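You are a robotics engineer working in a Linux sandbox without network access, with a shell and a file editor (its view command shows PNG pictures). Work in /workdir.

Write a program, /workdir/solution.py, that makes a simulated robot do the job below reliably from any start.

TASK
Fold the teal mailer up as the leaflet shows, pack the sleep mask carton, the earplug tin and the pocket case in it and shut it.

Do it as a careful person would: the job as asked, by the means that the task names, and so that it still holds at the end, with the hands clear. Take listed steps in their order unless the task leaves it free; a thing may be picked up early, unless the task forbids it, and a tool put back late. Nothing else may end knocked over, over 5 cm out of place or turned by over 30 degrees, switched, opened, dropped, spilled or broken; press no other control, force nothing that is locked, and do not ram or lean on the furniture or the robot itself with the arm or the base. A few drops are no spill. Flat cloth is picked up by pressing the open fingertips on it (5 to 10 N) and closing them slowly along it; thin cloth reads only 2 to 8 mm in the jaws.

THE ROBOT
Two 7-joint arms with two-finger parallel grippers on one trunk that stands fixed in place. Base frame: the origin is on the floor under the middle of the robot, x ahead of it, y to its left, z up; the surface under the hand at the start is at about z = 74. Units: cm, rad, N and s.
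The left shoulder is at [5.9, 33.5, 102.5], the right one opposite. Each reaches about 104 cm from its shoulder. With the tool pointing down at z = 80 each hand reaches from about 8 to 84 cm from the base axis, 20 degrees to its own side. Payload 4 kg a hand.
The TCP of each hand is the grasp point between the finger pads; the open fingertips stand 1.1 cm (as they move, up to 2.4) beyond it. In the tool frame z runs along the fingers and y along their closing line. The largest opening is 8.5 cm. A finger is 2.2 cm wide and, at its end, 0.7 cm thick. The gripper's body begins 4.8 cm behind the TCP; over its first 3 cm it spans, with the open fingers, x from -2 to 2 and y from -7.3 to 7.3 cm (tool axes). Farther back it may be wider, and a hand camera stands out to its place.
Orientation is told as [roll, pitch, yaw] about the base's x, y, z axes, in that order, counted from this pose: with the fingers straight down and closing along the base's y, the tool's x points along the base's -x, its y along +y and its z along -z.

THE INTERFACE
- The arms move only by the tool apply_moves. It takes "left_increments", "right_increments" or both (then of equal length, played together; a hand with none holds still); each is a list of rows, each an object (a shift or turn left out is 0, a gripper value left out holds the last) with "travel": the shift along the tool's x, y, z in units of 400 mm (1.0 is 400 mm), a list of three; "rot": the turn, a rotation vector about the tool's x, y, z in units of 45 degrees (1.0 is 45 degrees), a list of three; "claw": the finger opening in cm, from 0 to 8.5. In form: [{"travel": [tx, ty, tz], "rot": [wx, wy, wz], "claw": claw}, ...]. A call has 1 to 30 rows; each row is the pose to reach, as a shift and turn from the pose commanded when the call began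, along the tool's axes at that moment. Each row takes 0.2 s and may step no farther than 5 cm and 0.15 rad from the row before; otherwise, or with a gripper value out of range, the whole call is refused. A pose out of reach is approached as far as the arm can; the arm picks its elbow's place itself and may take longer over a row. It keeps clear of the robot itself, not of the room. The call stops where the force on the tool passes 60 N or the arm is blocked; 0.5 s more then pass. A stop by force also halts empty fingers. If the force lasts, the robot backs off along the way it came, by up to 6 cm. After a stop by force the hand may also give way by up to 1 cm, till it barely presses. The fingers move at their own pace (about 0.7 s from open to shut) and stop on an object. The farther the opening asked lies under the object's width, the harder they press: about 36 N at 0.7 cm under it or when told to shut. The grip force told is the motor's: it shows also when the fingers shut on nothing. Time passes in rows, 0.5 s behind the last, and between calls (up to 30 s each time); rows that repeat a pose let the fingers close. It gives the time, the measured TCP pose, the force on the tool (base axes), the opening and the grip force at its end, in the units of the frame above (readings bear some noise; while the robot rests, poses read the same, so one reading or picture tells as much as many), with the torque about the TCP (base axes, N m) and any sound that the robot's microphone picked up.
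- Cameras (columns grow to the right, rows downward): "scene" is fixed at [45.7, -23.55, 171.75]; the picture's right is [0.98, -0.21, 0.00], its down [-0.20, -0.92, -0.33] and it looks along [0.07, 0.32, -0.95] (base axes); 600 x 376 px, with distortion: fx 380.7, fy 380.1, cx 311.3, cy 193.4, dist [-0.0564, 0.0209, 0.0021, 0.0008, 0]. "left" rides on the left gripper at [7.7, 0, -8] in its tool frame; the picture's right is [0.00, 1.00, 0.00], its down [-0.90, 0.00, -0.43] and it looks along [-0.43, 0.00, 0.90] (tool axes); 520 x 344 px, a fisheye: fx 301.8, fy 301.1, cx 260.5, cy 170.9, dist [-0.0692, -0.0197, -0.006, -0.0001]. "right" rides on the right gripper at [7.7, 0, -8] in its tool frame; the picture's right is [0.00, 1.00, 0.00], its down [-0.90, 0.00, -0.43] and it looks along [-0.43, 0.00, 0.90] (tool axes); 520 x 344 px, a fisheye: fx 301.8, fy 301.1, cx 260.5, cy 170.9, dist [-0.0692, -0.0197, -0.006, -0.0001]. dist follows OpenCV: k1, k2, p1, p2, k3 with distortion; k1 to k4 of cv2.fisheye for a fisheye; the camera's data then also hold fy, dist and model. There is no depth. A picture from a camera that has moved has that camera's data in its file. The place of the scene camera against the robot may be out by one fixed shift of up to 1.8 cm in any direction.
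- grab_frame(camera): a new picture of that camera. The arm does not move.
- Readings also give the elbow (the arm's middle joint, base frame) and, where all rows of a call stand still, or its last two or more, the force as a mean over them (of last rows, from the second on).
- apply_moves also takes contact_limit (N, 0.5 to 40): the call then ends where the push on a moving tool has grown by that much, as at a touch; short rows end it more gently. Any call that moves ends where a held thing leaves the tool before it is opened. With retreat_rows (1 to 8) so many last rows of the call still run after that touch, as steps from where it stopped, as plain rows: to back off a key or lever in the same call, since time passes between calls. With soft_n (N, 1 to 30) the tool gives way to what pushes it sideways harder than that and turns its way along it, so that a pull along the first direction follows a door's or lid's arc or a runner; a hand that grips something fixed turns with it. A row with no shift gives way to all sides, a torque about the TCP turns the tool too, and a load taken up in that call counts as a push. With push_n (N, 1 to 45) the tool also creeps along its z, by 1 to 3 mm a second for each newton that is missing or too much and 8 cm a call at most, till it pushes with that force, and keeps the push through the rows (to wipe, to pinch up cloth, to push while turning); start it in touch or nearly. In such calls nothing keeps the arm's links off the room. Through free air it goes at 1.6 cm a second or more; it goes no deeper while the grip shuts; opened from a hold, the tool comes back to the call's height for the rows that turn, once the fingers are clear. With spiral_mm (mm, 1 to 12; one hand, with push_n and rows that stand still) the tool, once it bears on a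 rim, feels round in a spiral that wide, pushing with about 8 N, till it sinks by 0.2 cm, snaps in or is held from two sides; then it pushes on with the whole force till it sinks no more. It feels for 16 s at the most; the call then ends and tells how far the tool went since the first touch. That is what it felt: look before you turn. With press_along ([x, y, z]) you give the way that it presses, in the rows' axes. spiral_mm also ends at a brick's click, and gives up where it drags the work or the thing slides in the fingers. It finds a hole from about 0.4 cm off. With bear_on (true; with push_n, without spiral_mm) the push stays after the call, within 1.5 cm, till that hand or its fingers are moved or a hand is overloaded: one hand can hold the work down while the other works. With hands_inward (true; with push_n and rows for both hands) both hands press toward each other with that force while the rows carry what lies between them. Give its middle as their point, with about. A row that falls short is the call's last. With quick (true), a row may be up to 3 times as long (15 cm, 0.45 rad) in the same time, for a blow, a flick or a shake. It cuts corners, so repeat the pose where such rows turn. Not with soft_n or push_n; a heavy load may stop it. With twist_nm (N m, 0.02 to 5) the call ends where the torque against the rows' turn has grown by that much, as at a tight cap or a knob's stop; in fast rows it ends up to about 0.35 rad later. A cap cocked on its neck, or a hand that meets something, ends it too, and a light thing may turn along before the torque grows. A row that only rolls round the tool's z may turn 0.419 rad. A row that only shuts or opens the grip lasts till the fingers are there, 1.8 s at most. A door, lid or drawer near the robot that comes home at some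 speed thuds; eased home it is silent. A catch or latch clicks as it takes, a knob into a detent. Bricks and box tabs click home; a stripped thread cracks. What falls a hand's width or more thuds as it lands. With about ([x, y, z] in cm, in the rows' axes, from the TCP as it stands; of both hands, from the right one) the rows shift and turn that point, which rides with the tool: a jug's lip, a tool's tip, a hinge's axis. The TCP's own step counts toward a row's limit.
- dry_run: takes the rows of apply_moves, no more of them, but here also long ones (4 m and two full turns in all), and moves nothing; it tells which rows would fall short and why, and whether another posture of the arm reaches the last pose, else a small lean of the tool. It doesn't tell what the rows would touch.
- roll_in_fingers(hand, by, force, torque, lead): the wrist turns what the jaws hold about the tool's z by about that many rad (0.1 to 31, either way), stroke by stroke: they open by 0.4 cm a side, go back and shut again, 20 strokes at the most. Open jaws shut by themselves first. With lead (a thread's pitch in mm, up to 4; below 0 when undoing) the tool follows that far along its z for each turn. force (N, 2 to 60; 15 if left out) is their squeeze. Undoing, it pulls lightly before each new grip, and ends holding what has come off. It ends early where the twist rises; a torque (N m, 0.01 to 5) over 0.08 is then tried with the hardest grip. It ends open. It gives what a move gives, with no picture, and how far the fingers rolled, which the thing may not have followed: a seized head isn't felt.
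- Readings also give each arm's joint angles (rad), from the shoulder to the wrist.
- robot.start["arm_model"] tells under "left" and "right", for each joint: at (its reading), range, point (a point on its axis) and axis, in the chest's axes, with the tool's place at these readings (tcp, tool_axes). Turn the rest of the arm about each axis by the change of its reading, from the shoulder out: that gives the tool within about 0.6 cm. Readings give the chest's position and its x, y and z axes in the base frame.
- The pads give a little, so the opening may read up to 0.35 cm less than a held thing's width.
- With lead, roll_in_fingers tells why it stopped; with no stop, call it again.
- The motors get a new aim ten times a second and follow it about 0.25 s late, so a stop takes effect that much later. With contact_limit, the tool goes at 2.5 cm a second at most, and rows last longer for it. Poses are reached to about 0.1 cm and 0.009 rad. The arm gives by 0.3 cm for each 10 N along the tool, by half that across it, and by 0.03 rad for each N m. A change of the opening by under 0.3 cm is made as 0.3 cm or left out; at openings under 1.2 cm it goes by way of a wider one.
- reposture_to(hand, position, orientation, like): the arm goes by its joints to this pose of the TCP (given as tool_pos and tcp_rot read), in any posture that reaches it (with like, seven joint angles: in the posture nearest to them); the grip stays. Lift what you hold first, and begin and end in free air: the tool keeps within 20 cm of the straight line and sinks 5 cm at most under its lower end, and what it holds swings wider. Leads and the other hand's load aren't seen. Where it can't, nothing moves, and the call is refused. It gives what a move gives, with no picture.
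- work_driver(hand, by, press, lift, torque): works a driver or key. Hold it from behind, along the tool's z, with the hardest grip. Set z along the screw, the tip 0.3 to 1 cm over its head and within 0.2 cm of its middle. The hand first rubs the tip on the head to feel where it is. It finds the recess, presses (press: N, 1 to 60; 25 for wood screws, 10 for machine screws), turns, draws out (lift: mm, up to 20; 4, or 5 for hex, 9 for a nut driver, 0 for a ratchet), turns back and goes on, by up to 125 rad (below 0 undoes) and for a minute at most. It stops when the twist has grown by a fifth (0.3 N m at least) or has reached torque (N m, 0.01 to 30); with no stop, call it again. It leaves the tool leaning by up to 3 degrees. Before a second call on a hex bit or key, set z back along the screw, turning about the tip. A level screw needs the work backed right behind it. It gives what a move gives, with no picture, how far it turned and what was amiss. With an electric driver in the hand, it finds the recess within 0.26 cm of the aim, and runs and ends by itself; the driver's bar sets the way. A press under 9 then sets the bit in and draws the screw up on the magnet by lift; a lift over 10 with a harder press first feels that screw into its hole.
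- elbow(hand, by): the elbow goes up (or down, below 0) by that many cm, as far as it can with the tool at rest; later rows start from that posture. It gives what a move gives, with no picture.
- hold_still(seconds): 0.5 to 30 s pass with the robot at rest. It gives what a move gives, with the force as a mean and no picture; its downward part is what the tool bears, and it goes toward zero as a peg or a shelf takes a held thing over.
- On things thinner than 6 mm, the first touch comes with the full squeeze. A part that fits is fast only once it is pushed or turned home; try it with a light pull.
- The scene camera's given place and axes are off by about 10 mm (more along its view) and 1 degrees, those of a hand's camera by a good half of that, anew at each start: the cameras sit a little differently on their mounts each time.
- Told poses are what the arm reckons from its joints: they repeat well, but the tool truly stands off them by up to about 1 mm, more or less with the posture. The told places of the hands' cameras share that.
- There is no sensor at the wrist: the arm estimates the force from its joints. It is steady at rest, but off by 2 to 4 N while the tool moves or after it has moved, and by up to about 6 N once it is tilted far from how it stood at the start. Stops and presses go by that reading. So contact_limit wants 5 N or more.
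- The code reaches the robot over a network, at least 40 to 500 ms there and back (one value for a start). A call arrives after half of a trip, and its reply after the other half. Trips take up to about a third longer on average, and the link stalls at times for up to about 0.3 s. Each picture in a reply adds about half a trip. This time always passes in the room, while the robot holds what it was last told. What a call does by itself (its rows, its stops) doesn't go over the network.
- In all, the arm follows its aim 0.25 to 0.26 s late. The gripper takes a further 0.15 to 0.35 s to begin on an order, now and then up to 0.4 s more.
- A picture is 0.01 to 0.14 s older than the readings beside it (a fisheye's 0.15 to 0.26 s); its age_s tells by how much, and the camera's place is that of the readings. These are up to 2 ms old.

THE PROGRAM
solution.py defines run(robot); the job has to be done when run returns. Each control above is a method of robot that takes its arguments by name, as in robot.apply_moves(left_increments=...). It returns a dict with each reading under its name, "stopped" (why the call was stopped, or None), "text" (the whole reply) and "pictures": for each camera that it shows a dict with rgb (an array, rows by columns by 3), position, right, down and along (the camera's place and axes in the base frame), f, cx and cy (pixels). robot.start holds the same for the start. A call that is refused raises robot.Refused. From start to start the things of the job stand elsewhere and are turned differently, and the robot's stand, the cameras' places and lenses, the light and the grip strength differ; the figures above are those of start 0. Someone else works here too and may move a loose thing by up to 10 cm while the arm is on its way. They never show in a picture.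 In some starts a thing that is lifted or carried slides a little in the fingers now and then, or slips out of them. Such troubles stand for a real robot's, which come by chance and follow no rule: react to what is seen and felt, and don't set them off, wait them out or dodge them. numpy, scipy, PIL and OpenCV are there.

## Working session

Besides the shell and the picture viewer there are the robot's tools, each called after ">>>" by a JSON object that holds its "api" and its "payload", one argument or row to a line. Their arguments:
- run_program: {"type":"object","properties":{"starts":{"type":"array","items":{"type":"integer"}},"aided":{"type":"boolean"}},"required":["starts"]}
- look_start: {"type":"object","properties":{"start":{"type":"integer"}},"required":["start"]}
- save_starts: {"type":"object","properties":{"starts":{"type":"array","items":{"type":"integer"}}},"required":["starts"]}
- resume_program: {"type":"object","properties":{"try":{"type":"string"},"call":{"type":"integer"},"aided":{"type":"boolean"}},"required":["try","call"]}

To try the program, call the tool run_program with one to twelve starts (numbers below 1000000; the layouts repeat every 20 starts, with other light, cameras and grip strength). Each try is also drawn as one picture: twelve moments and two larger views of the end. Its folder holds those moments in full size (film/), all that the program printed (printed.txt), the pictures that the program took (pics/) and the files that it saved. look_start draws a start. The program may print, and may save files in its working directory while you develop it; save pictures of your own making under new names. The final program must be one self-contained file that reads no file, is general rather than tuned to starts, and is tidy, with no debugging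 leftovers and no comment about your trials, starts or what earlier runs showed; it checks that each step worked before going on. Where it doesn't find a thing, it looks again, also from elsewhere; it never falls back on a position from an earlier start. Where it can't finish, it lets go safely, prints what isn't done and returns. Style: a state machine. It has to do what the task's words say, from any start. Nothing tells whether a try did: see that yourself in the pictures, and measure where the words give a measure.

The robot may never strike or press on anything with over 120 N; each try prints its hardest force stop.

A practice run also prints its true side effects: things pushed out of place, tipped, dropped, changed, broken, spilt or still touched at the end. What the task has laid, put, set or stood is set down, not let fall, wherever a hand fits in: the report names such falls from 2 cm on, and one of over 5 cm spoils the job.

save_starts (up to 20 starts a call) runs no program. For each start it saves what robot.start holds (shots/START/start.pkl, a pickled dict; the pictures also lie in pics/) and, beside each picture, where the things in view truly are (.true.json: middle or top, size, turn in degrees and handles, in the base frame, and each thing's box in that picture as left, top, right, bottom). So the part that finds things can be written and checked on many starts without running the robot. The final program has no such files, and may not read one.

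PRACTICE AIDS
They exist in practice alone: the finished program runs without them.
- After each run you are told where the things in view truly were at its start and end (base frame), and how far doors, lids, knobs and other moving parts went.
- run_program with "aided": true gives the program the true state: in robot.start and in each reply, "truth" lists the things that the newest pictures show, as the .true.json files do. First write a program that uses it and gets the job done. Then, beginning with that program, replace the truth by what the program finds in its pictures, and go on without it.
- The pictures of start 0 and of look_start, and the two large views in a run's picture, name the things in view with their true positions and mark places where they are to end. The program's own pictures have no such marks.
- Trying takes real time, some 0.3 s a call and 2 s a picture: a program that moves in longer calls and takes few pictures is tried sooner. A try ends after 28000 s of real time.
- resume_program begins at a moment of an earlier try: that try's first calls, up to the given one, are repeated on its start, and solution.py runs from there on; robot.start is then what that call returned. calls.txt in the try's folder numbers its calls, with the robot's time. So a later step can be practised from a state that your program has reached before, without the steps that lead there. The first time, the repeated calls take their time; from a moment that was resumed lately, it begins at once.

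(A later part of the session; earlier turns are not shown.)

```bash
cd /workdir && cat src/c_vision.py && cat dev/exp.py && cat dev/vt.py
```

```text
# ---------------------------------------------------------------- pictures

class Picture:
    """A hand camera's picture, with the camera's place corrected by its mounting error."""

    def __init__(self, side, data, error):
        self.side, self.rgb = side, np.asarray(data["rgb"], np.float32)
        self.told = np.array(data["position"], float), np.array([data[k] for k in ("right", "down", "along")]).T
        self.focal, self.centre = vec(data["f"], data.get("fy", data["f"])), vec(data["cx"], data["cy"])
        self.dist = np.array(data["dist"], float)[:4]
        self.mount(error)
        red, green, blue = cv2.GaussianBlur(self.rgb, (0, 0), 0.8).transpose(2, 0, 1)
        self.light, self.greener = (red + green + blue) / 3, green - red
        self.white = np.percentile(self.light, 90)
        hue = (np.minimum(green, 1.25 * blue) - red) / (green + red + 0.06 * self.white)
        self.teal = np.clip((hue - 0.1) / 0.14, 0, 1) * np.clip((1.5 * green - blue) / (0.2 * green + 1), 0, 1)

    def mount(self, error):
        position, axes = self.told
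        self.position, self.axes = position + axes @ error[:3], axes @ cv2.Rodrigues(np.radians(error[3:]))[0]

    def project(self, points):
        c = (np.asarray(points, float) - self.position) @ self.axes
        radius = np.hypot(c[..., 0], c[..., 1]) + 1e-9
        angle = np.minimum(np.arctan2(radius, c[..., 2]), 1.3)
        bent = angle * np.polyval(np.r_[self.dist[::-1], 1], angle ** 2)
        return c[..., :2] * (bent / radius)[..., None] * self.focal + self.centre

    def sees(self, pixels, margin=3):
        height, width = self.light.shape
        inside = np.all((pixels > margin) & (pixels < vec(width - 1, height - 1) - margin), axis=-1)
        return inside & (np.linalg.norm((pixels - self.centre) / self.focal, axis=-1) < 0.88)

    @staticmethod
    def sample(image, pixels):
        pixels = np.ascontiguousarray(pixels, np.float32)
        return cv2.remap(image, pixels[..., 0], pixels[..., 1], cv2.INTER_LINEAR, borderMode=cv2.BORDER_REPLICATE)

    def from_above(self, image, grid):
        """An image laid on a grid of points in the room, and where the picture covers that grid."""
        pixels = self.project(grid)
        return self.sample(image, pixels), self.sees(pixels)


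def level_grid(xs, ys, z):
    x, y = np.meshgrid(xs, ys, indexing="ij")
    return np.stack([x, y, np.full(x.shape, z)], axis=-1)


# ---------------------------------------------------------------- the mailer's shape

CARD = 0.27
HALF_U, HALF_V = 5.65, 8.83          # the floor panel, from its middle to its creases
WALL, EAR_V, LID, LID_V = 6.3, 8.5, 10.95, 7.7
RIM = WALL + CARD / 2                # height of the lid's crease

Panel = namedtuple("Panel", "parent hinge outward outline")


def cut_pattern():
    """The flat blank: each panel with its parent, a point of its crease, its direction and its convex outline."""
    def across(*half):
        return list(half) + [(u, -v) for u, v in reversed(half)]

    panels = {
        "floor": Panel(None, (0, 0), (1, 0), across((-HALF_U, HALF_V), (HALF_U, HALF_V))),
        "front": Panel("floor", (-HALF_U, 0), (-1, 0), across((-HALF_U, EAR_V), (-11.9, EAR_V))),
        "back": Panel("floor", (HALF_U, 0), (1, 0), across((HALF_U, EAR_V), (11.95, EAR_V))),
        "lid": Panel("back", (11.95, 0), (1, 0), across((11.95, LID_V), (22.9, LID_V))),
        "tuck": Panel("lid", (22.9, 0), (1, 0), across((22.9, 7.2), (26.5, 7.2), (27.9, 6.6), (28.5, 5.2))),
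    }
    for side in HAND:
        def add(name, parent, hinge, outline):
            panels[name, side] = Panel(parent, (0, hinge * side), (0, side), [(u, v * side) for u, v in outline])

        for name, end in (("front", -1), ("back", 1)):
            add(name + " ear", name, EAR_V,
                [(u * end, v) for u, v in ((5.9, EAR_V), (5.9, 13.65), (10.1, 13.65), (11.6, 11.0), (11.6, EAR_V))])
        add("outer", "floor", HALF_V, [(-5.65, HALF_V), (-5.65, 15.13), (5.65, 15.13), (5.65, HALF_V)])
        add("strip", ("outer", side), 15.13, [(-5.2, 15.13), (-5.2, 15.83), (5.2, 15.83), (5.2, 15.13)])
        add("inner", ("strip", side), 15.83, [(-5.2, 15.83), (-5.1, 22.0), (5.1, 22.0), (5.2, 15.83)])
        add("wing", "lid", LID_V, [(12.3, LID_V), (13.1, 9.9), (14.8, 11.85), (16.8, 12.95), (20.3, 12.95), (22.1, LID_V)])
    return {name: Panel(p.parent, vec(*p.hinge, 0), vec(*p.outward, 0), np.c_[p.outline, np.zeros(len(p.outline))])
            for name, p in panels.items()}


PANELS = cut_pattern()
POSE_KEYS = ("x", "y", "yaw")


def outline_samples(name, spacing):
    """Points along a panel's outline, the outward direction at each, and whether the card is cut there."""
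    corners = PANELS[name].outline
    creases = [p for key, p in PANELS.items() if p.parent == name or (key == name and p.parent)]
    points, normals = [], []
    for a, b in zip(corners, np.roll(corners, -1, axis=0)):
        count = max(1, int(round(np.linalg.norm(b - a) / spacing)))
        normal = unit(np.cross(b - a, UP))
        points += [a + (b - a) * (i + 0.5) / count for i in range(count)]
        normals += [normal * np.sign(normal @ (a - corners.mean(axis=0)))] * count
    points = np.array(points)
    cut = np.all([abs((points - p.hinge) @ p.outward) > 0.01 for p in creases], axis=0)
    return points, np.array(normals), cut


SAMPLES = {name: outline_samples(name, 0.7) for name in PANELS}
CONTOURS = {name: np.array([a + (b - a) * t for a, b in zip(p.outline, np.roll(p.outline, -1, axis=0))
                            for t in np.arange(0, 1, 1 / np.ceil(np.linalg.norm(b - a) / 5))])
            for name, p in PANELS.items()}


def place_panels(state):
    """For a state (x, y, yaw and the angle of each crease), each panel's rotation and shift from the flat blank."""
    placed = {"floor": (turn("z", state["yaw"]), vec(state["x"], state["y"], TABLE + CARD / 2))}
    for name, panel in PANELS.items():
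        if panel.parent:
            R, t = placed[panel.parent]
            if state[name]:
                fold = turn((panel.outward[1], -panel.outward[0], 0), state[name])
                R, t = R @ fold, t + R @ (panel.hinge - fold @ panel.hinge)
            placed[name] = R, t
    return placed


def silhouette(picture, placed, scale=0.5):
    mask = np.zeros([int(n * scale) for n in picture.light.shape], np.uint8)
    contours = [CONTOURS[name] @ R.T + t for name, (R, t) in placed.items()]
    pixels = np.round(((picture.project(np.vstack(contours)) + 0.5) * scale - 0.5) * 8).astype(np.int32)
    for polygon in np.split(pixels, np.cumsum([len(c) for c in contours])[:-1]):
        cv2.fillPoly(mask, [polygon], 1, shift=3)
    return mask


def hidden(points, eye, placed):
    """Which points some panel hides from the eye."""
    covered = np.zeros(len(points), bool)
    for name, (R, t) in placed.items():
        p, e = (points - t) @ R, (eye - t) @ R
        crosses = (p[:, 2] * e[2] < 0) & (abs(p[:, 2]) > 0.05)
        hits = p[crosses] + (e - p[crosses]) * (p[crosses, 2] / (p[crosses, 2] - e[2]))[:, None]
        corners = PANELS[name].outline
        edges, to_hits = np.roll(corners, -1, axis=0) - corners, hits[:, None] - corners
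        turns = edges[:, 0] * to_hits[..., 1] - edges[:, 1] * to_hits[..., 0]
        covered[crosses] |= np.all(turns > 0, axis=1) | np.all(turns < 0, axis=1)
    return covered


# ---------------------------------------------------------------- fitting the shape to pictures

def evidence(picture):
    """Per pixel, at half size: positive on teal, negative on bright ground, nearly neutral on the dark fingers."""
    bright = np.clip((picture.light / picture.white - 0.25) / 0.2, 0.12, 1)
    return cv2.resize(picture.teal - (1 - picture.teal) * bright, None, fx=0.5, fy=0.5, interpolation=cv2.INTER_AREA)


def fit_outline(pictures, state, spans):
    """Search each key of `spans` within that distance of its value, so that the silhouette covers just the teal."""
    maps, start, state = [evidence(p) for p in pictures], state, dict(state)

    def score(trial):
        placed = place_panels(trial)
        cover = sum(cv2.sumElems(m * silhouette(p, placed))[0] for p, m in zip(pictures, maps))
        return cover - 25 * sum(((trial[k] - start[k]) / spans[k]) ** 2 for k in spans)

    best = score(state)
    for width in (1.0, 0.5, 0.25, 0.1):
        for key, span in spans.items():
            for value in state[key] + span * width * np.delete(np.linspace(-1, 1, 9), 4):
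                trial = {**state, key: value}
                if abs(value - start[key]) <= 1.3 * span and (gain := score(trial)) > best:
                    state, best = trial, gain
    return state, best


def match_edges(picture, placed, reach):
    """Where the teal ends near each visible edge: (panel, points on it, pixels, normals, weights) for each panel."""
    mask = silhouette(picture, placed, 1.0)
    steps = np.arange(-reach - 2, reach + 2.5, 0.5)
    matches = []
    for name, (R, t) in placed.items():
        points, normals, cut = SAMPLES[name]
        face = points + UP * CARD / 2 * np.sign(((picture.position - t) @ R)[2])
        world, outward = face @ R.T + t, normals @ R.T
        pixels = picture.project(world)
        along = picture.project(world + 0.1 * np.cross(R[:, 2], outward)) - pixels
        across = along[:, ::-1] * vec(1, -1) / (np.linalg.norm(along, axis=1, keepdims=True) + 1e-9)
        inward = np.sum((picture.project(world - outward) - pixels) * across, axis=1)
        across *= -np.sign(inward)[:, None]
        cut_face = np.sum((picture.project((2 * points - face) @ R.T + t) - pixels) * across, axis=1)
        free = picture.sample(mask, (pixels + 3 * across)[None])[0] == 0
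        use = picture.sees(pixels) & (abs(inward) > 1.5) & (free | (cut & (cut_face > 1.5)))
        use &= ~hidden(world, picture.position, placed)
        if not use.any():
            continue
        lines = pixels[use, None] + across[use, None] * steps[:, None]
        teal, greener = picture.sample(picture.teal, lines), picture.sample(picture.greener, lines)
        drop = (teal[:, :-8] + teal[:, 1:-7] + teal[:, 2:-6] - teal[:, 6:-2] - teal[:, 7:-1] - teal[:, 8:]) / 3
        liked = drop * (1 - 0.4 * (steps[4:-4] / reach) ** 2)
        near = abs(steps[4:-4] - steps[4:-4][liked.argmax(axis=1), None]) <= 2
        weight = np.maximum(greener[:, 3:-5] - greener[:, 5:-3], 0) ** 3 * near + 1e-9 * near
        offset = np.sum(weight * steps[4:-4], axis=1) / weight.sum(axis=1)
        found = np.max(drop * near, axis=1) > 0.4
        matches.append((name, face[use], pixels[use] + across[use] * offset[:, None], across[use], found))
    return matches


def fit_edges(pictures, state, spans, errors=None, reaches=(10, 7, 5, 3, 3)):
    """Refine the keys of `spans` on the card's edges; with `errors`, also the cameras' mounting errors.

    Returns the state and, for each panel, the share of its expected edge points that were found in place.
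    """
    keys = list(spans)
    cameras = list(errors or ())
    values = np.r_[[state[k] for k in keys], [e for side in cameras for e in errors[side]]]
    start, sigma = values.copy(), np.r_[[spans[k] for k in keys], ([0.5] * 3 + [0.6] * 3) * len(cameras)]

    def apply(v):
        for picture in pictures if cameras else ():
            picture.mount(v[len(keys):].reshape(-1, 6)[cameras.index(picture.side)])
        return place_panels({**state, **dict(zip(keys, v))})

    def misses(v):
        placed = apply(v)
        return np.concatenate([np.zeros(0)] + [
            np.sum((picture.project(face @ placed[name][0].T + placed[name][1]) - pixels) * across, axis=1)
            for picture, (name, face, pixels, across, _) in matches])

    for reach in reaches:
        placed = apply(values)
        matches = [(picture, match) for picture in pictures for match in match_edges(picture, placed, reach)]
        found = np.concatenate([np.zeros(0, bool)] + [match[4] for _, match in matches])
        miss = misses(values)
        jacobian = np.array([(misses(values + 0.02 * d) - miss) / 0.02 for d in np.eye(len(values))]).T
        change = np.zeros(len(values))
        for _ in range(6):
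            weight = 0.25 * found / (1 + ((miss + jacobian @ change) / (0.3 * reach)) ** 2) ** 2
            change = -np.linalg.solve((jacobian.T * weight) @ jacobian + np.diag(sigma ** -2.0),
                                      (jacobian.T * weight) @ miss + (values - start) / sigma ** 2)
        values = values + change
    good = found & (abs(misses(values)) < 2)
    names = [match[0] for _, match in matches for _ in match[4]]
    support = {name: good[[n == name for n in names]] for name in PANELS}
    for i, side in enumerate(cameras):
        errors[side] = values[len(keys):].reshape(-1, 6)[i]
    return {**state, **dict(zip(keys, values))}, support


def flat_blank(x=0.0, y=0.0, yaw=0.0):
    return {"x": x, "y": y, "yaw": yaw, **{name: 0.0 for name in PANELS if name != "floor"}}


def find_mailer(pictures, state):
    """Search the whole table for a mailer folded as in `state`. Returns a rough state, or None."""
    grid = level_grid(np.arange(10, 90, 0.5), np.arange(-45, 80, 0.5), TABLE + CARD)
    teal = np.max([np.multiply(*p.from_above(p.teal, grid)) for p in pictures], axis=0) > 0.5
    count, labels, stats, _ = cv2.connectedComponentsWithStats(teal.astype(np.uint8))
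    if count < 2 or stats[1:, cv2.CC_STAT_AREA].max() < 400:
        return None
    middle = grid[labels == 1 + stats[1:, cv2.CC_STAT_AREA].argmax()].mean(axis=0)
    trials = []
    for yaw in range(-180, 180, 30):
        placed = place_panels({**state, "x": 0.0, "y": 0.0, "yaw": yaw})
        offset = np.vstack([SAMPLES[name][0] @ R.T + t for name, (R, t) in placed.items()]).mean(axis=0)
        trial = {**state, "x": middle[0] - offset[0], "y": middle[1] - offset[1], "yaw": yaw}
        trials.append(fit_outline(pictures, trial, {"yaw": 18, "x": 5, "y": 5}))
    return fit_outline(pictures, max(trials, key=lambda trial: trial[1])[0], {"yaw": 8, "x": 3, "y": 3})[0]



import json, traceback
np.set_printoptions(precision=2,suppress=True,linewidth=200)
def log(*a): open('log.txt','a').write(' '.join(str(x) for x in a)+'\n')
def viewpose(side,target,twist,dist,ahead=0,left=0):
    def make(a,l):
        R=tool(twist,ahead+a,left+l); ray=R@unit((-0.23,0,1))
        return Pose(target-ray*dist-R@vec(7.7,0,-8),R,8.5)
    return within_reach(side,target,make)
def run(robot):
    try:
        A=Arms(robot); T={}
        def pic(s):
            r=robot.grab_frame(camera=HAND[s]); T.update({t['name']:t for t in r['truth']})
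        for s in HAND:
            A.move(s,A.shift(s,vec(-4,0,106-A.goal[s].p[2]),8.5)); A.settle_posture(s); log(s,A.reply[HAND[s]+'_joint angles'],A.reply[HAND[s]+'_elbow'],A.reply['clock'])
        A.play({s:[Pose(vec(33,24*s+4,110),tool(10*s),8.5)] for s in HAND}); pic(1); pic(-1)
        m=T['teal mailer']; F=Frame(*m['centre'][:2],m['yaw']+90); c=F.world((5,0,0))
        for s in HAND:
            A.rest(-s)
            for tw,ah in ((10,0),(90,0),(175,-5)):
                A.move(s,viewpose(s,c,tw*s,38,ah)); pic(s); log(s,tw,A.reply[HAND[s]+'_joint angles'],A.reply[HAND[s]+'_elbow'])
        A.rest(-1)
        json.dump(T,open('truth.json','w'))
        if abs(m['centre'][0]-48.2)<0.1:
            A.move(-1,Pose(vec(30,0,95),tool(0),8.5))
            for x in (19,21,23,25):
              for y in (12,28):
                for ah,dx,z in ((0,0,75.1),(-10,1.5,76.5),(-22,4,78)):
                    rows=A.increments(-1,A.path(-1,[Pose(vec(x+dx,y,z+10),tool(0,ah),None),Pose(vec(x+dx,y,z),tool(0,ah),None)],6,0.2))
                    r=robot.dry_run(right_increments=rows); log(x,y,ah,r['text'][:230].replace('\n',' '))
    except Exception: log(traceback.format_exc()[-900:])
import sys,glob,json,time
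exec(''.join(open(f'/workdir/src/{f}.py').read() for f in ('a_head','b_arms','c_vision')))
np.set_printoptions(precision=2,suppress=True,linewidth=200)
def loadpic(f,err=None):
    d=json.load(open(f[:-4]+'.json')); d['rgb']=cv2.imread(f)[:,:,::-1]; s=1 if 'left' in f.split('/')[-1] else -1
    p=Picture(s,d,np.zeros(6) if err is None else np.array(err[s])); p.file=f; return p
def draw(p,state,edges=True):
    im=np.clip((p.rgb[:,:,::-1]/p.white)**0.8*215,0,255).astype('u1').copy(); pl=place_panels(state)
    for n,(R,t) in pl.items():
        P=outline_samples(n,0.35)[0]@R.T+t; v=~hidden(P,p.position,pl)
        for q in p.project(P[v]): cv2.circle(im,(int(round(q[0])),int(round(q[1]))),0,(0,0,255),-1)
    if edges:
        for n,face,px,ac,found in match_edges(p,pl,3):
            for q,f in zip(px,found): cv2.circle(im,(int(round(q[0])),int(round(q[1]))),1,(0,255,255) if f else (255,0,255),-1)
    cv2.putText(im,p.file.split('/')[-1][:-4],(4,14),0,0.5,(0,255,255),1)
    return im
def sheet(ims,cols,out='/tmp/m.png',sc=1):
    ims=list(ims)
    while len(ims)%cols: ims.append(np.zeros_like(ims[0]))
    im=np.vstack([np.hstack(ims[i:i+cols]) for i in range(0,len(ims),cols)])
    cv2.imwrite(out,im if sc==1 else cv2.resize(im,None,fx=sc,fy=sc,interpolation=cv2.INTER_AREA))
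```

```bash
cd /workdir && cat dev/lib1.py
```

```text
import numpy as np, cv2, json
from scipy.spatial.transform import Rotation as Rot
np.set_printoptions(precision=2,suppress=True,linewidth=200)
R0=np.diag([-1.,1.,-1.]); L,Rt='left','right'
def unit(v):
    v=np.asarray(v,float); return v/np.linalg.norm(v)
def rot(ax,deg): return Rot.from_euler(ax,deg,degrees=True).as_matrix()
def rpy(r): return Rot.from_euler('xyz',r).as_matrix()@R0
def to_rpy(R): return Rot.from_matrix(R@R0).as_euler('xyz')
def tiplen(o): return 2.4-5.72+np.sqrt(5.75**2-(o/2-0.57)**2)
class Stop(Exception): pass
def log(*a):
    open('log.txt','a').write(' '.join(str(x) for x in a)+'\n')
class Rig:
    def __init__(s,robot):
        s.robot=robot; s.last=robot.start; s.cmd={}; s.truth={}
        for h in (L,Rt): s.sync(h)
        s.note(robot.start)
        s.c=np.zeros(3); s.M=np.eye(3)
    def note(s,r):
        for t in r.get('truth') or []: s.truth[t['name'].replace('teal mailer ','')]=t
    def setframe(s):
        m=s.truth['teal mailer']; s.c=np.array(m['centre'][:2]+[74.]); s.M=rot('z',m['yaw']+90)
    def pose(s,h): return np.array(s.last[h+'_tool_pos'],float),rpy(s.last[h+'_tcp_rot'])
    def sync(s,h): s.cmd[h]=s.pose(h)
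    def K(s,pt,R,claw=None,at=(0,0,2.4)):
        Q=s.M@R; return (s.c+s.M@np.asarray(pt,float)-Q@np.asarray(at,float),Q,claw)
    def tip(s,h,at=(0,0,2.4)):
        p,R=s.pose(h); return s.M.T@(p+R@np.asarray(at,float)-s.c)
    def path(s,h,keys,step=4.0,turn=0.13):
        p,R=s.cmd[h]; out=[]
        for k in keys:
            q,Q=k[0],k[1]; c=k[2] if len(k)>2 else None
            st=k[3] if len(k)>3 else step
            q=p if q is None else np.asarray(q,float); Q=R if Q is None else Q
            rv=Rot.from_matrix(R.T@Q).as_rotvec()
            n=max(1,int(np.ceil(max(np.linalg.norm(q-p)/st,np.linalg.norm(rv)/turn)-1e-6)))
            for i in range(1,n+1):
                out.append((p+(q-p)*i/n,R@Rot.from_rotvec(rv*i/n).as_matrix(),c))
            p,R=q,Q
        return out
    def rows(s,h,pts):
        p,R=s.cmd[h]; rows=[]
        for q,Q,c in pts:
            r={'travel':(R.T@(q-p)/40).tolist(),'rot':(Rot.from_matrix(R.T@Q).as_rotvec()/(np.pi/4)).tolist()}
            if c is not None: r['claw']=float(c)
            rows.append(r)
        return rows
    def play(s,paths,**kw):
        n=max(len(v) for v in paths.values())
        paths={h:v+[v[-1]]*(n-len(v)) for h,v in paths.items()}
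        for i in range(0,n,30):
            a={h+'_increments':s.rows(h,v[i:i+30]) for h,v in paths.items()}
            s.last=s.robot.apply_moves(**a,**kw); s.note(s.last)
            extra=[l for l in s.last['text'].split('\n') if not l.startswith(('left_','right_','chest','clock','left joints','right joints'))]
            if extra: log('   !',extra)
            if s.last['stopped']:
                for h in paths: s.sync(h)
                return s.last['stopped']
            for h,v in paths.items():
                s.cmd[h]=v[min(i+29,n-1)][:2]
            if any('out of reach' in l or 'short' in l for l in extra): raise Stop()
    def go(s,h,*keys,step=4.0,turn=0.13,**kw):
        return s.play({h:s.path(h,keys,step,turn)},**kw)
    def both(s,lk,rk,step=4.0,turn=0.13,**kw):
        return s.play({L:s.path(L,lk,step,turn),Rt:s.path(Rt,rk,step,turn)},**kw)
    def st(s,tag="",hands=(L,Rt)):
        log(f"{tag:10s}",*[f"|{h[0]} {s.tip(h)} F{(s.M.T@np.array(s.last[h+'_force'])).round(1)} o{s.last[h+'_opening']}" for h in hands])
    def pic(s,c,show=True,only=None):
        r=s.robot.grab_frame(camera=c); s.note(r)
        if show and r.get('truth'):
            T={t['name'].replace('teal mailer ',''):t for t in r['truth']}
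            m=T.get('teal mailer',{})
            log('   ',c,m.get('centre'),m.get('yaw'),m.get('tilt'),', '.join(f"{''.join(w[0] for w in n.split())} {t['now']:.0f}" for n,t in sorted(T.items()) if 'now' in t and abs(t['now'])>0.4))
        return r['pictures'][c]

def run(robot):
    import traceback
    try: main(robot)
    except Exception: log(traceback.format_exc()[-900:])
def yawR(d): return rot('z',d)@R0
def carry(g,h,hinge,out,Ln,R,amax,push=0.75,cam=None,stops=(25,45)):
    K=g.K; hinge=np.array(hinge+(0,),float); out=np.array(out+(0,),float); up=np.array([0,0,1.])
    at=(-1.1 if R[:,0]@out>0 else 1.1,0,2.4)
    def P(r,a=0,z=0): a=np.radians(a); return K(hinge+out*r*np.cos(a)+up*(r*np.sin(a)+z),R,0,at)
    g.go(h,P(Ln+1,0,4),P(Ln+1,0,0.5),P(Ln+1,0,-0.25)+(0.3,))
    z0=g.tip(h,at)[2]; F0=np.array(g.last[h+'_force'])
    g.go(h,P(Ln+1,0,z0),P(Ln-push,0,z0-0.03),step=0.4); g.st('edge')
    log('   contact r',(g.tip(h,at)-hinge)@out,'z0',z0)
    a0=0
    for a1 in tuple(stops)+(amax,):
        n=int(np.ceil((a1-a0)/5))
        g.go(h,*[P(Ln-push*(1-0.45*min(a,45)/45),a,z0+0.13*(1-np.cos(np.radians(a)))) for a in np.linspace(a0,a1,n+1)[1:]]); g.st(f'lift {a1}',[h]); a0=a1
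        if cam: g.pic(cam)
    g.go(h,P(Ln+1.5,amax))
    if cam: g.pic(cam)
UP=np.array([0,0,1.])
def two(g,A,B,out,lean=0,o=8.5):
    """pose with the inner corners of the two open fingertips at A and B (mailer frame); tool x points along out"""
    y=unit(B-A); x=out*np.cos(np.radians(lean))-UP*np.sin(np.radians(lean)); x=unit(x-y*(x@y)); z=np.cross(x,y)
    if z[2]>0: y=-y; z=-z
    return g.K((A+B)/2,np.c_[x,y,z],o,(-1.1,0,tiplen(o)))
def ori(yaw,lu=0,lv=0):
    """tool down at this yaw, wrist leaned toward (lu,lv) degrees"""
    return Rot.from_rotvec(np.radians([-lv,lu,0])).as_matrix()@yawR(yaw)
def cs(a): return np.cos(np.radians(a)),np.sin(np.radians(a))
def pin(g,h,u,v,R,depth=1.5,z=0.27,pre=(0,0),high=9):
    K=g.K; low=z+1.1*abs(R[2,0])+0.45*abs(R[2,1])
    g.go(h,K((u,v,high),R,0),K((u,v,low+1.0),R,0))
    g.go(h,K((u,v,low),R),K((u+pre[0],v+pre[1],low-depth),R),step=0.5); g.st('pin',[h])
def lift(g,h,dz=10):
    p,R=g.cmd[h]; g.go(h,(p+[0,0,2.0],R,None,0.7),(p+[0,0,dz],R))
def walk(g,h,amax,push=0.6,cam=L):
    hinge=np.array([-5.65,0,0]); out=np.array([-1.,0,0]); al=np.cross(UP,out)*4.6; Ln=6.25
    def P(ra,za,rb,zb,lean=0): return two(g,hinge+al+out*ra+UP*za,hinge-al+out*rb+UP*zb,out,lean)
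    g.go(h,P(Ln+1,4,Ln+1.5,4),P(Ln+1,.5,Ln+1.5,.5),P(Ln+1,-.25,Ln+1.5,-.25)+(0.3,))
    z0=g.tip(h,(-1.1,0,1.1))[2]-0.03; r=Ln-push
    g.go(h,P(Ln+1,z0,Ln+1.5,z0),P(r,z0-.1,r+.5,z0),step=0.4); g.st('edge',[h])
    g.go(h,P(r-.1,z0+1.0,r+.5,z0),P(r+.5,z0+1.0,r-.1,z0),P(r+.4,z0+.6,r-.2,z0+.6),turn=0.04); g.pic(cam)
    for aa in ((22,30,40),(50,60,70),(80,90,100),(amax,)):
        ks=[]
        for a in aa:
            c,s=cs(a); rho=np.interp(a,[0,60,90],[Ln,Ln,5.2]); 
            rr=np.interp(a,[0,60,90],[r,r,5.0])*c; z=rho*s-np.interp(a,[22,60,90],[1.1,1.2,0])
            ks.append(P(rr,z,rr,z,np.interp(a,[15,70],[0,22])))
        g.go(h,*ks,step=0.8); g.st(f'a {a}',[h]); g.pic(cam)
    g.go(h,P(3,6,3,6,22),P(Ln,8,Ln,8,20)); g.pic(cam)
def W(g,a,r,v,o,lv=0,dz=0,yaw=270):
    c,s=cs(a); return g.K((-5.65-r*c,v,0.135+r*s+dz),rot('y',a-90)@ori(yaw,0,lv),o)
def setf(g,x,y,yaw): g.c=np.array([x,y,74.]); g.M=rot('z',yaw+90)
def state(g,tag='',cams=('scene',L,Rt)):
    T={}
    for c in cams:
        r=g.robot.grab_frame(camera=c); g.note(r)
        T.update({t['name'].replace('teal mailer ',''):t for t in r['truth']})
    m=T.get('teal mailer',{}); ab=lambda n:''.join(w[0] for w in n.split())
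    miss=[ab(n) for n in ('front wall','back wall','lid') if n not in T]
    log('  ',tag,m.get('centre'),m.get('yaw'),m.get('tilt'),', '.join(f"{ab(n)} {t['now']:.0f}" for n,t in sorted(T.items()) if 'now' in t and abs(t['now'])>2.5),'?'+','.join(miss) if miss else '')
def ear(g,h,end,side,emax,u0=5.65,rho=3.6,z=3.0,rep=None):
    """end: +1 back, -1 front; side: +1 left, -1 right"""
    R=ori(90*side,0,65*side)
    def P(e,gap=0,dz=0):
        c,s=cs(e); t=0.135+0.6*abs(c)+0.45*abs(s)+gap
        return g.K((end*(u0-rho*s+t*c),side*(8.5+rho*c+t*s),z+dz),R,0)
    p=P(0,1.8); away=g.M@np.array([0,side*5.,0])
    g.go(h,(p[0]+away+[0,0,6],R,0),(p[0]+away,R,0),p)
    for e0,e1 in ((0,45),(60,90),(100,125),(130,emax)):
        g.go(h,*[P(e) for e in np.linspace(e0,e1,4)],step=2)
    state(g,cams=(h,))
    g.go(h,*[P(e) for e in np.linspace(emax-15,50,6)]); p=P(50); g.go(h,(p[0]+away+[0,0,4],R,0)); state(g,'rest')

def turned(g,k,pt,axis,deg):
    c=g.c+g.M@np.asarray(pt,float); Q=Rot.from_rotvec(np.radians(deg)*(g.M@np.asarray(axis,float))).as_matrix()
    return (c+Q@(k[0]-c),Q@k[1],None)
def raise_side(g,h,hold,side):
    K=g.K; R=ori(90*side,0,65*side); base=g.cmd[hold]
    def P(a,r=10.8):
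        c,s=cs(a); return K((0,side*(8.83+r*c+0.9*s),0.135+r*s-0.9*c),R,0)
    g.play({hold:g.path(hold,[turned(g,base,(0,-8.83*side,0),(side,0,0),14)],turn=0.06),h:g.path(h,[K((0,side*26,9),R,0)])})
    g.go(h,K((0,side*25,3.4),R),K((0,side*19.3,3.4),R)); state(g,'under')
    g.go(hold,base+(None,),turn=0.06); state(g,'down')
    g.go(h,*[P(a) for a in np.linspace(30,60,4)],step=2); state(g,'60')
    g.go(h,*[P(a) for a in np.linspace(70,102,4)],step=2); state(g,'102')
    g.go(h,*[P(a) for a in np.linspace(90,30,7)],K((0,side*26,9),R),step=2); state(g,'rest')
def roll_side(g,h,side,w=5):
    K=g.K; R=ori(0)
    def T(v,z,o=w): return K((0,side*v,z),R,o,(0,-side*(o/2+.35),tiplen(o)))
    g.go(h,K((0,side*26,14),ori(45*side,0,30*side),w),T(22,10),T(21,6.5))
    ks=[T(8.83+1.2+13*cs(a)[0],13*cs(a)[1]-2.3) for a in (45,55,65,75,85)]
    g.go(h,*ks,step=2); state(g,'up')
    for v,z in ((8.2,10.6),(6.5,9.8),(5.2,8.4),(4.7,6.7),(4.7,5),(4.7,3.5)):
        g.go(h,T(v,z),step=1); g.st(f'{v} {z}',[h]); state(g,cams=('scene',h))
    for o in (3,1.8,0):
        v=8.48-max(0,o-1)*0.23
        g.go(h,K((0,side*v,2.2),R,o,(0,0,tiplen(max(o,1)))),step=1); g.st(f'o {o}',[h]); state(g,cams=('scene',h))
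    g.go(h,K((0,side*8.48,2.2),R,3),K((0,side*8.48,12),R,3)); state(g,'open')

def press_ears(g,h,side,lv=12):
    K=g.K
    def P(o,z,du=0,lu=0): return K((du,side*8.75,z),ori(270*side,lu,lv*side),o,(0,0,tiplen(o)))
    g.go(h,P(7.1,12),P(7.1,7.5)); 
    g.go(h,P(7.1,6.5),P(7.1,5.8),step=0.5); g.st('touch',[h]); state(g)
    g.go(h,*[P(7.1-3.8*t,5.8-1.2*t,-0.5*t,-6*t) for t in np.linspace(0.125,1,8)]); g.st('drawn',[h]); state(g)
def nudge(g,h,side,amax=95):
    K=g.K; R=ori(90*side,0,65*side)
    def B(a,r=10.5,v=9.0):
        c,s=cs(a); return K((5.65+r*c+0.8*s,side*v,0.135+r*s-0.8*c),R,0)
    g.go(h,K((4,side*26,14),R,0),B(55,10.5,22),B(55))
    g.go(h,B(70),B(85),B(amax),step=1.5); state(g,'nudge')
    g.go(h,B(85),B(72),step=0.5); g.go(h,B(60),B(60,12,22)); state(g,'nudged')
def BW(g,a,side,r=5.5,v=6,lean=None,az=None,off=1.0):
    """finger on the outer face of the back wall"""
    lean=np.interp(a,[60,100,140],[65,55,35]) if lean is None else lean
    az=np.interp(a,[100,140],[40,0]) if az is None else az
    c,s=cs(a); R=rot('z',-side*az)@ori(90*side,0,lean*side)
    return g.K((5.65+r*c+off*s,side*v,0.135+r*s-off*c),R,0)
def nudge(g,h,side,amax=94):
    K=g.K
    g.go(h,K((6,side*24,16),ori(90*side,0,45*side),0),BW(g,50,side,7,18),BW(g,55,side))
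    g.go(h,*[BW(g,a,side) for a in (70,85,amax)],step=1.); g.st('nudge',[h]); state(g,'nudge')
    g.go(h,BW(g,85,side),BW(g,72,side),step=0.4); g.go(h,BW(g,55,side),BW(g,50,side,7,18),K((6,side*24,16),ori(90*side,0,45*side),0)); state(g,'nudged')
def pinch_front(g,h,a=74,lean=25):
    side=1 if h==L else -1; yaw=270*side; v=4.5*side; lv=lean*side
    g.go(h,W(g,a,14,v,5,lv,yaw=yaw),W(g,a,8,v,5,lv,yaw=yaw),W(g,a,3,v,5,lv,yaw=yaw))
    g.go(h,W(g,a,3,v,0,lv,yaw=yaw)); g.go(h,W(g,90,3,v,0,lv,yaw=yaw)); g.st('pinch',[h]); state(g)
def unpinch(g,h,a=76,lean=25):
    side=1 if h==L else -1; yaw=270*side; v=4.5*side; lv=lean*side
    g.go(h,W(g,a,3,v,None,lv,yaw=yaw)); g.go(h,W(g,a,3,v,4,lv,yaw=yaw)); g.go(h,W(g,a,3,v,4,lv,yaw=yaw),W(g,a,13,v,4,lv,yaw=yaw))
def pinch_front(g,h,a=74,lean=20,v=3.3):
    side=1 if h==L else -1; yaw=270*side; v=v*side; lv=lean*side
    g.go(h,W(g,a,14,v,5,lv,yaw=yaw),W(g,a,8,v,5,lv,yaw=yaw),W(g,a,3,v,5,lv,yaw=yaw))
    g.go(h,W(g,a,3,v,0,lv,yaw=yaw)); g.go(h,W(g,90,3,v,0,lv,yaw=yaw)); g.st('pinch',[h]); state(g)
def unpinch(g,h,a=88,lean=20,v=3.3):
    side=1 if h==L else -1; yaw=270*side; v=v*side; lv=lean*side
    g.go(h,W(g,a,3,v,None,lv,yaw=yaw)); g.go(h,W(g,a,3,v,4,lv,yaw=yaw)); g.go(h,W(g,a,3,v,4,lv,yaw=yaw),W(g,a,13,v+2*side,4,lv,yaw=yaw))
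def TT(g,side,v,z,o=5): return g.K((0,side*v,z),ori(0),o,(0,-side*(o/2+.35),tiplen(o)))
def roll_half(g,h,side,w=5):
    K=g.K; T=lambda v,z: TT(g,side,v,z)
    g.go(h,K((0,side*26,14),ori(45*side,0,30*side),w),T(22,10),T(21,6.5))
    g.go(h,*[T(8.83+1.2+13*cs(a)[0],13*cs(a)[1]-2.3) for a in (45,55,65,75,85)],step=2); state(g,'up')
    g.go(h,T(8.2,10.6),T(6.5,9.8),T(5.2,8.4),T(4.7,6.4),step=1); g.st('half',[h]); state(g,cams=('scene',h))
def roll_end(g,h,side):
    K=g.K; T=lambda v,z: TT(g,side,v,z); R=ori(0)
    for v,z in ((4.7,5),(4.7,3.5)):
        g.go(h,T(v,z),step=1); g.st(f'{v} {z}',[h]); state(g,cams=('scene',h))
    for o in (3,1.8,1.2,0):
        v=8.48-max(0,o-1)*0.23
        g.go(h,K((0,side*v,2.2),R,o,(0,0,tiplen(max(o,1)))),step=1); g.st(f'o {o}',[h]); state(g,cams=('scene',h))
    g.go(h,K((0,side*8.48,2.2),R,3)); g.go(h,K((0,side*8.48,2.2),R,3),K((0,side*8.48,12),R,3)); state(g,'open')
def press_ears(g,h,side,lv=15):
    K=g.K
    def P(o,z): return K((0,side*8.8,z),ori(270*side,0,lv*side),o,(0,0,tiplen(o)))
    g.go(h,P(7.1,13),P(7.1,7.5)); state(g,'above')
    g.go(h,P(7.1,6.7),P(7.1,5.9),step=0.5); g.st('touch',[h]); state(g)
    g.go(h,*[P(7.1-3.4*t,5.9-1.5*t) for t in np.linspace(0.125,1,8)]); g.st('drawn',[h]); state(g)
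def press_ears(g,h,side,lv=62):
    K=g.K
    def P(o,z,v=7.7): return K((0,side*v,z),ori(90*side,0,lv*side),o,(-1.1,0,tiplen(o)))
    g.go(h,K((-3,side*18,16),ori(180*side,0,30*side),7.1),P(7.1,9,16),P(7.1,7.3)); state(g,'above')
    g.go(h,P(7.1,6.2),P(7.1,5.4),step=0.5); g.st('touch',[h]); state(g)
    g.go(h,*[P(7.1-3.6*t,5.4-1.1*t) for t in np.linspace(0.125,1,8)]); g.st('drawn',[h]); state(g)
def press_back_ear(g,h,side,d0,lu=-30,lv=8,a=2.2,depth=0.7):
    K=g.K; R=ori(270*side,lu,lv*side)
    def P(d,dz): c,s=cs(d); return K((5.65-a*c+5.95*s+0.5,side*8.75,0.135+a*s+5.95*c+0.33+dz),R,0)
    g.go(h,K((0,side*11,16),R,0),P(d0,1.5)); state(g,'above')
    g.go(h,P(d0,0.3),P(d0,-0.4),step=0.4); g.st('touch',[h]); state(g)
    g.go(h,*[P(d,-depth) for d in np.linspace(d0-2,-2,8)]); g.st('drawn',[h]); state(g)
def ear(g,h,end,side,emax,u0=5.65,rho=3.6,z=3.0,e0=0):
    """end: +1 back, -1 front; side: +1 left, -1 right"""
    def P(e,gap=0,dz=0):
        R=rot('z',side*np.interp(e,[70,150],[0,18])*(end>0))@ori(90*side,0,65*side)
        c,s=cs(e); t=0.135+0.6*abs(c)+0.45*abs(s)+gap
        return g.K((end*(u0-rho*s+t*c),side*(8.5+rho*c+t*s),z+dz),R,0)
    p=P(e0,1.8); away=g.M@np.array([0,side*5.,0]); R=p[1]
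    g.go(h,(p[0]+away+[0,0,6],R,0),(p[0]+away,R,0),p,*[P(e) for e in np.linspace(e0,emax,14)],step=3)
    state(g,cams=(h,))
    p=P(50); g.go(h,*[P(e) for e in np.linspace(emax-15,50,6)],(p[0]+away+[0,0,4],R,0)); state(g,'rest')
def roll_end(g,h,side,u=0):
    K=g.K; T=lambda v,z: TT(g,side,v,z); R=ori(0)
    for v,z in ((4.7,5),(4.7,3.5)):
        g.go(h,T(v,z),step=1); g.st(f'{v} {z}',[h]); state(g,cams=('scene',h))
    for o in (3,2.2,1.7,1.25,0,1.25,3):
        v=8.48-max(0,o-1)*0.4
        g.go(h,K((0,side*v,2.2),R,o,(0,0,tiplen(max(o,1)))),step=1); g.st(f'o {o}',[h]); state(g,cams=('scene',h))
def close_roll(g,h,side,u=0):
    K=g.K
    def C(o,z): return K((u,side*(8.97-max(o,0.9)/2),z),ori(0),o,(0,0,tiplen(max(o,1))))
    for o,z in ((2.5,1.75),(2.1,1.45),(1.7,1.15),(1.3,0.85),(0,0.6)):
        g.go(h,C(o,z),step=0.08); g.st(f'{o} {z}',[h]); state(g,cams=('scene',h))
    g.go(h,K((u,side*8.5,1.4),ori(0),3)); state(g,'open',cams=('scene',h))
    g.go(h,K((u,side*8.5,8),ori(0),3),K((u,side*8.2,8),ori(0),0)); 
    for z in (6.5,6.0,5.5):
        g.go(h,K((u,side*8.2,z),ori(0),0),step=0.3); g.st(f'{z}',[h]); state(g,cams=('scene',h))
    g.go(h,K((u,side*8.2,11),ori(0),0)); state(g,'off')
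def raise_side(g,h,hold,side,amax=102):
    K=g.K; R=ori(90*side,0,65*side); base=g.cmd[hold]
    def P(a,r=10.8):
        c,s=cs(a); return K((0,side*(8.83+r*c+0.9*s),0.135+r*s-0.9*c),R,0)
    g.play({hold:g.path(hold,[(base[0]+[0,0,6.5],base[1])],step=1.5),h:g.path(h,[K((0,side*26,9),R,0)])})
    g.go(h,K((0,side*25,2.6),R),K((0,side*19.3,2.6),R)); state(g,'under')
    g.go(hold,base+(None,),step=1.5); state(g,'down')
    g.go(h,*[P(a) for a in np.linspace(25,60,4)],step=2); state(g,'60')
    g.go(h,*[P(a) for a in np.linspace(70,amax,4)],step=2); g.st('top'); state(g,'102')
    g.go(h,*[P(a) for a in np.linspace(90,30,7)],K((0,side*26,9),R),step=2); state(g,'rest')
def state(g,tag='',cams=('scene',L,Rt)):
    T={}
    for c in cams:
        r=g.robot.grab_frame(camera=c); g.note(r)
        if 'heard' in r['text']: log('   !',[l for l in r['text'].split('\n') if 'heard' in l])
        T.update({t['name'].replace('teal mailer ',''):t for t in r['truth']})
    m=T.get('teal mailer',{}); ab=lambda n:''.join(w[0] for w in n.split())
    only=getattr(g,'only',None)
    log('  ',tag,m.get('centre'),m.get('yaw'),m.get('tilt'),', '.join(f"{ab(n)} {t['now']:.0f}" for n,t in sorted(T.items()) if 'now' in t and (abs(t['now'])>2.5 if only is None else ab(n) in only)))
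def pinch_lid(g,h,lean=25,a=0):
    side=1 if h==L else -1; R=ori(90*side,0,lean*side)
    def P(back,o): return g.K(np.array([5.65,side*5.3,16.1])-R[:,2]*back,R,o)
    g.go(h,P(12,5),P(0,5)); g.go(h,P(0,0)); g.st('lid',[h]); state(g)
def unpinch_lid(g,h):
    p,R=g.cmd[h]; g.go(h,(p,R,5)); p,R=g.cmd[h]; g.go(h,(p,R,5),(p-R[:,2]*12,R,5))
def wing(g,h,side,emax,rho=4.0,z=13.0,e0=0):
    def P(e,gap=0):
        R=rot('z',side*np.interp(e,[70,150],[0,25]))@ori(90*side,0,65*side)
        c,s=cs(e); t=0.135+0.6*abs(c)+0.45*abs(s)+gap
        return g.K((5.65-rho*s+t*c,side*(7.7+rho*c+t*s),z),R,0)
    p=P(e0,1.8); away=g.M@np.array([0,side*5.,0]); R=p[1]
    g.go(h,(p[0]+away+[0,0,3],R,0),(p[0]+away,R,0),p,*[P(e) for e in np.linspace(e0,80,7)],step=3); g.st('80'); state(g)
    g.go(h,*[P(e) for e in np.linspace(90,emax,7)],step=3); g.st('max'); state(g)
    p=P(50); g.go(h,*[P(e) for e in np.linspace(emax-15,50,6)],(p[0]+away+[0,0,4],R,0)); state(g,'rest')
def swingtwist(h,R):
    w=-R[:,2]; ax=np.cross(UP,w); n=np.linalg.norm(ax)
    sw=ax/n*np.arctan2(n,w[2]) if n>1e-9 else np.zeros(3)
    T=Rot.from_rotvec(-sw).as_matrix()@R@R0; y=np.degrees(np.arctan2(T[1,0],T[0,0]))
    lo=-40 if h==L else -290
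    return np.r_[sw,np.radians((y-lo)%360+lo)]
def _path(s,h,keys,step=4.0,turn=0.13):
    p,R=s.cmd[h]; out=[]
    for k in keys:
        q,Q=k[0],k[1]; c=k[2] if len(k)>2 else None
        st=k[3] if len(k)>3 else step
        q=p if q is None else np.asarray(q,float); Q=R if Q is None else Q
        a,b=swingtwist(h,R),swingtwist(h,Q)
        n=max(1,int(np.ceil(max(np.linalg.norm(q-p)/st,np.linalg.norm(b-a)/turn*1.1)-1e-6)))
        for i in range(1,n+1):
            m=a+(b-a)*i/n
            out.append((p+(q-p)*i/n,Rot.from_rotvec(m[:3]).as_matrix()@rot('z',np.degrees(m[3]))@R0,c))
        p,R=q,Q
    return out
Rig.path=_path
def TK(g,phi,th,r=4.3,v=-5.2,o=None):
    f,p=np.radians([phi,phi+th]); e=np.array([-np.sin(p),0,np.cos(p)])
    tip=np.array([5.65-10.95*np.sin(f),v,6.435+10.95*np.cos(f)])+r*e
    z=np.array([0,1.,0]); return g.K(tip,np.c_[-e,np.cross(z,-e),z],o)
def LT(g,phi,d=5,v=4,gap=0,lu=15,lv=25):
    c,s=cs(phi); return g.K((5.65-d*s+(0.7+gap)*c,v,6.435+d*c+(0.7+gap)*s),ori(90,lu,lv),0)
def hold_roll(g,h,side,u=3.6,lean=60,depth=0.6):
    R=ori(180*side,0,lean*side); at=(0,-0.7*np.sign(R[2,1]),2.4)
    P=lambda z,v=8.6: g.K((u,side*v,z),R,0,at)
    g.go(h,P(14,16),P(8.5,10),P(7.2)); g.go(h,P(6.57-depth),step=0.4); g.st('hold',[h])
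def CG(g,phi,th,gap=0,v=-5.0,r=3.9,dl=4.0):
    f,p=np.radians([phi,phi+th]); e=np.array([-np.sin(p),0,np.cos(p)]); d=np.array([-np.sin(f),0,np.cos(f)])
    n=lambda a: np.array([a[2],0,-a[0]])
    H=np.array([5.65,v,6.435])+10.95*d; A=H+r*e+0.135*n(e); B=H-dl*d+0.135*n(d)
    y=unit(B-A); z=np.array([0,1.,0]); x=np.cross(y,z)
    if x[2]<0: x=-x; y=-y
    o=min(8.5,np.linalg.norm(B-A)+gap)
    return g.K((A+B)/2,np.c_[x,y,z],o,(-1.1,0,tiplen(o)))
def FT(g,phi,th,gap=0,v=3.0,r=3.9,lv=-15):
    f,p=np.radians([phi,phi+th]); e=np.array([-np.sin(p),0,np.cos(p)]); d=np.array([-np.sin(f),0,np.cos(f)])
    A=np.array([5.65,v,6.435])+10.95*d+r*e+(0.135+gap)*np.array([e[2],0,-e[0]])
    return g.K(A,ori(0,-np.interp(phi+th,[110,170],[0,12]),lv),0,(-1.1,0,2.4))
def cage(g,A,B,v=2.5,lean=20):
    A=np.array([A[0],v,A[1]]); B=np.array([B[0],v,B[1]]); o=min(8.5,np.linalg.norm(B-A)); d=unit(B-A)
    R=rot('y',-np.degrees(np.arctan2(d[2],d[0])))@ori(-90,0,-lean)
    return g.K(A+d*o/2,R,o,(-1.1,0,tiplen(o)))
def CG(g,phi,th,r,gap=0,gb=0,dl=3.3):
    f,p=np.radians([phi,phi+th]); e=np.array([-np.sin(p),np.cos(p)]); d=np.array([-np.sin(f),np.cos(f)])
    n=lambda a: np.array([a[1],-a[0]]); H=np.array([5.65,6.435])+10.95*d
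    return cage(g,H+r*e+(0.135+gap)*n(e),H-dl*d+(0.135+gap+gb)*n(d))
```

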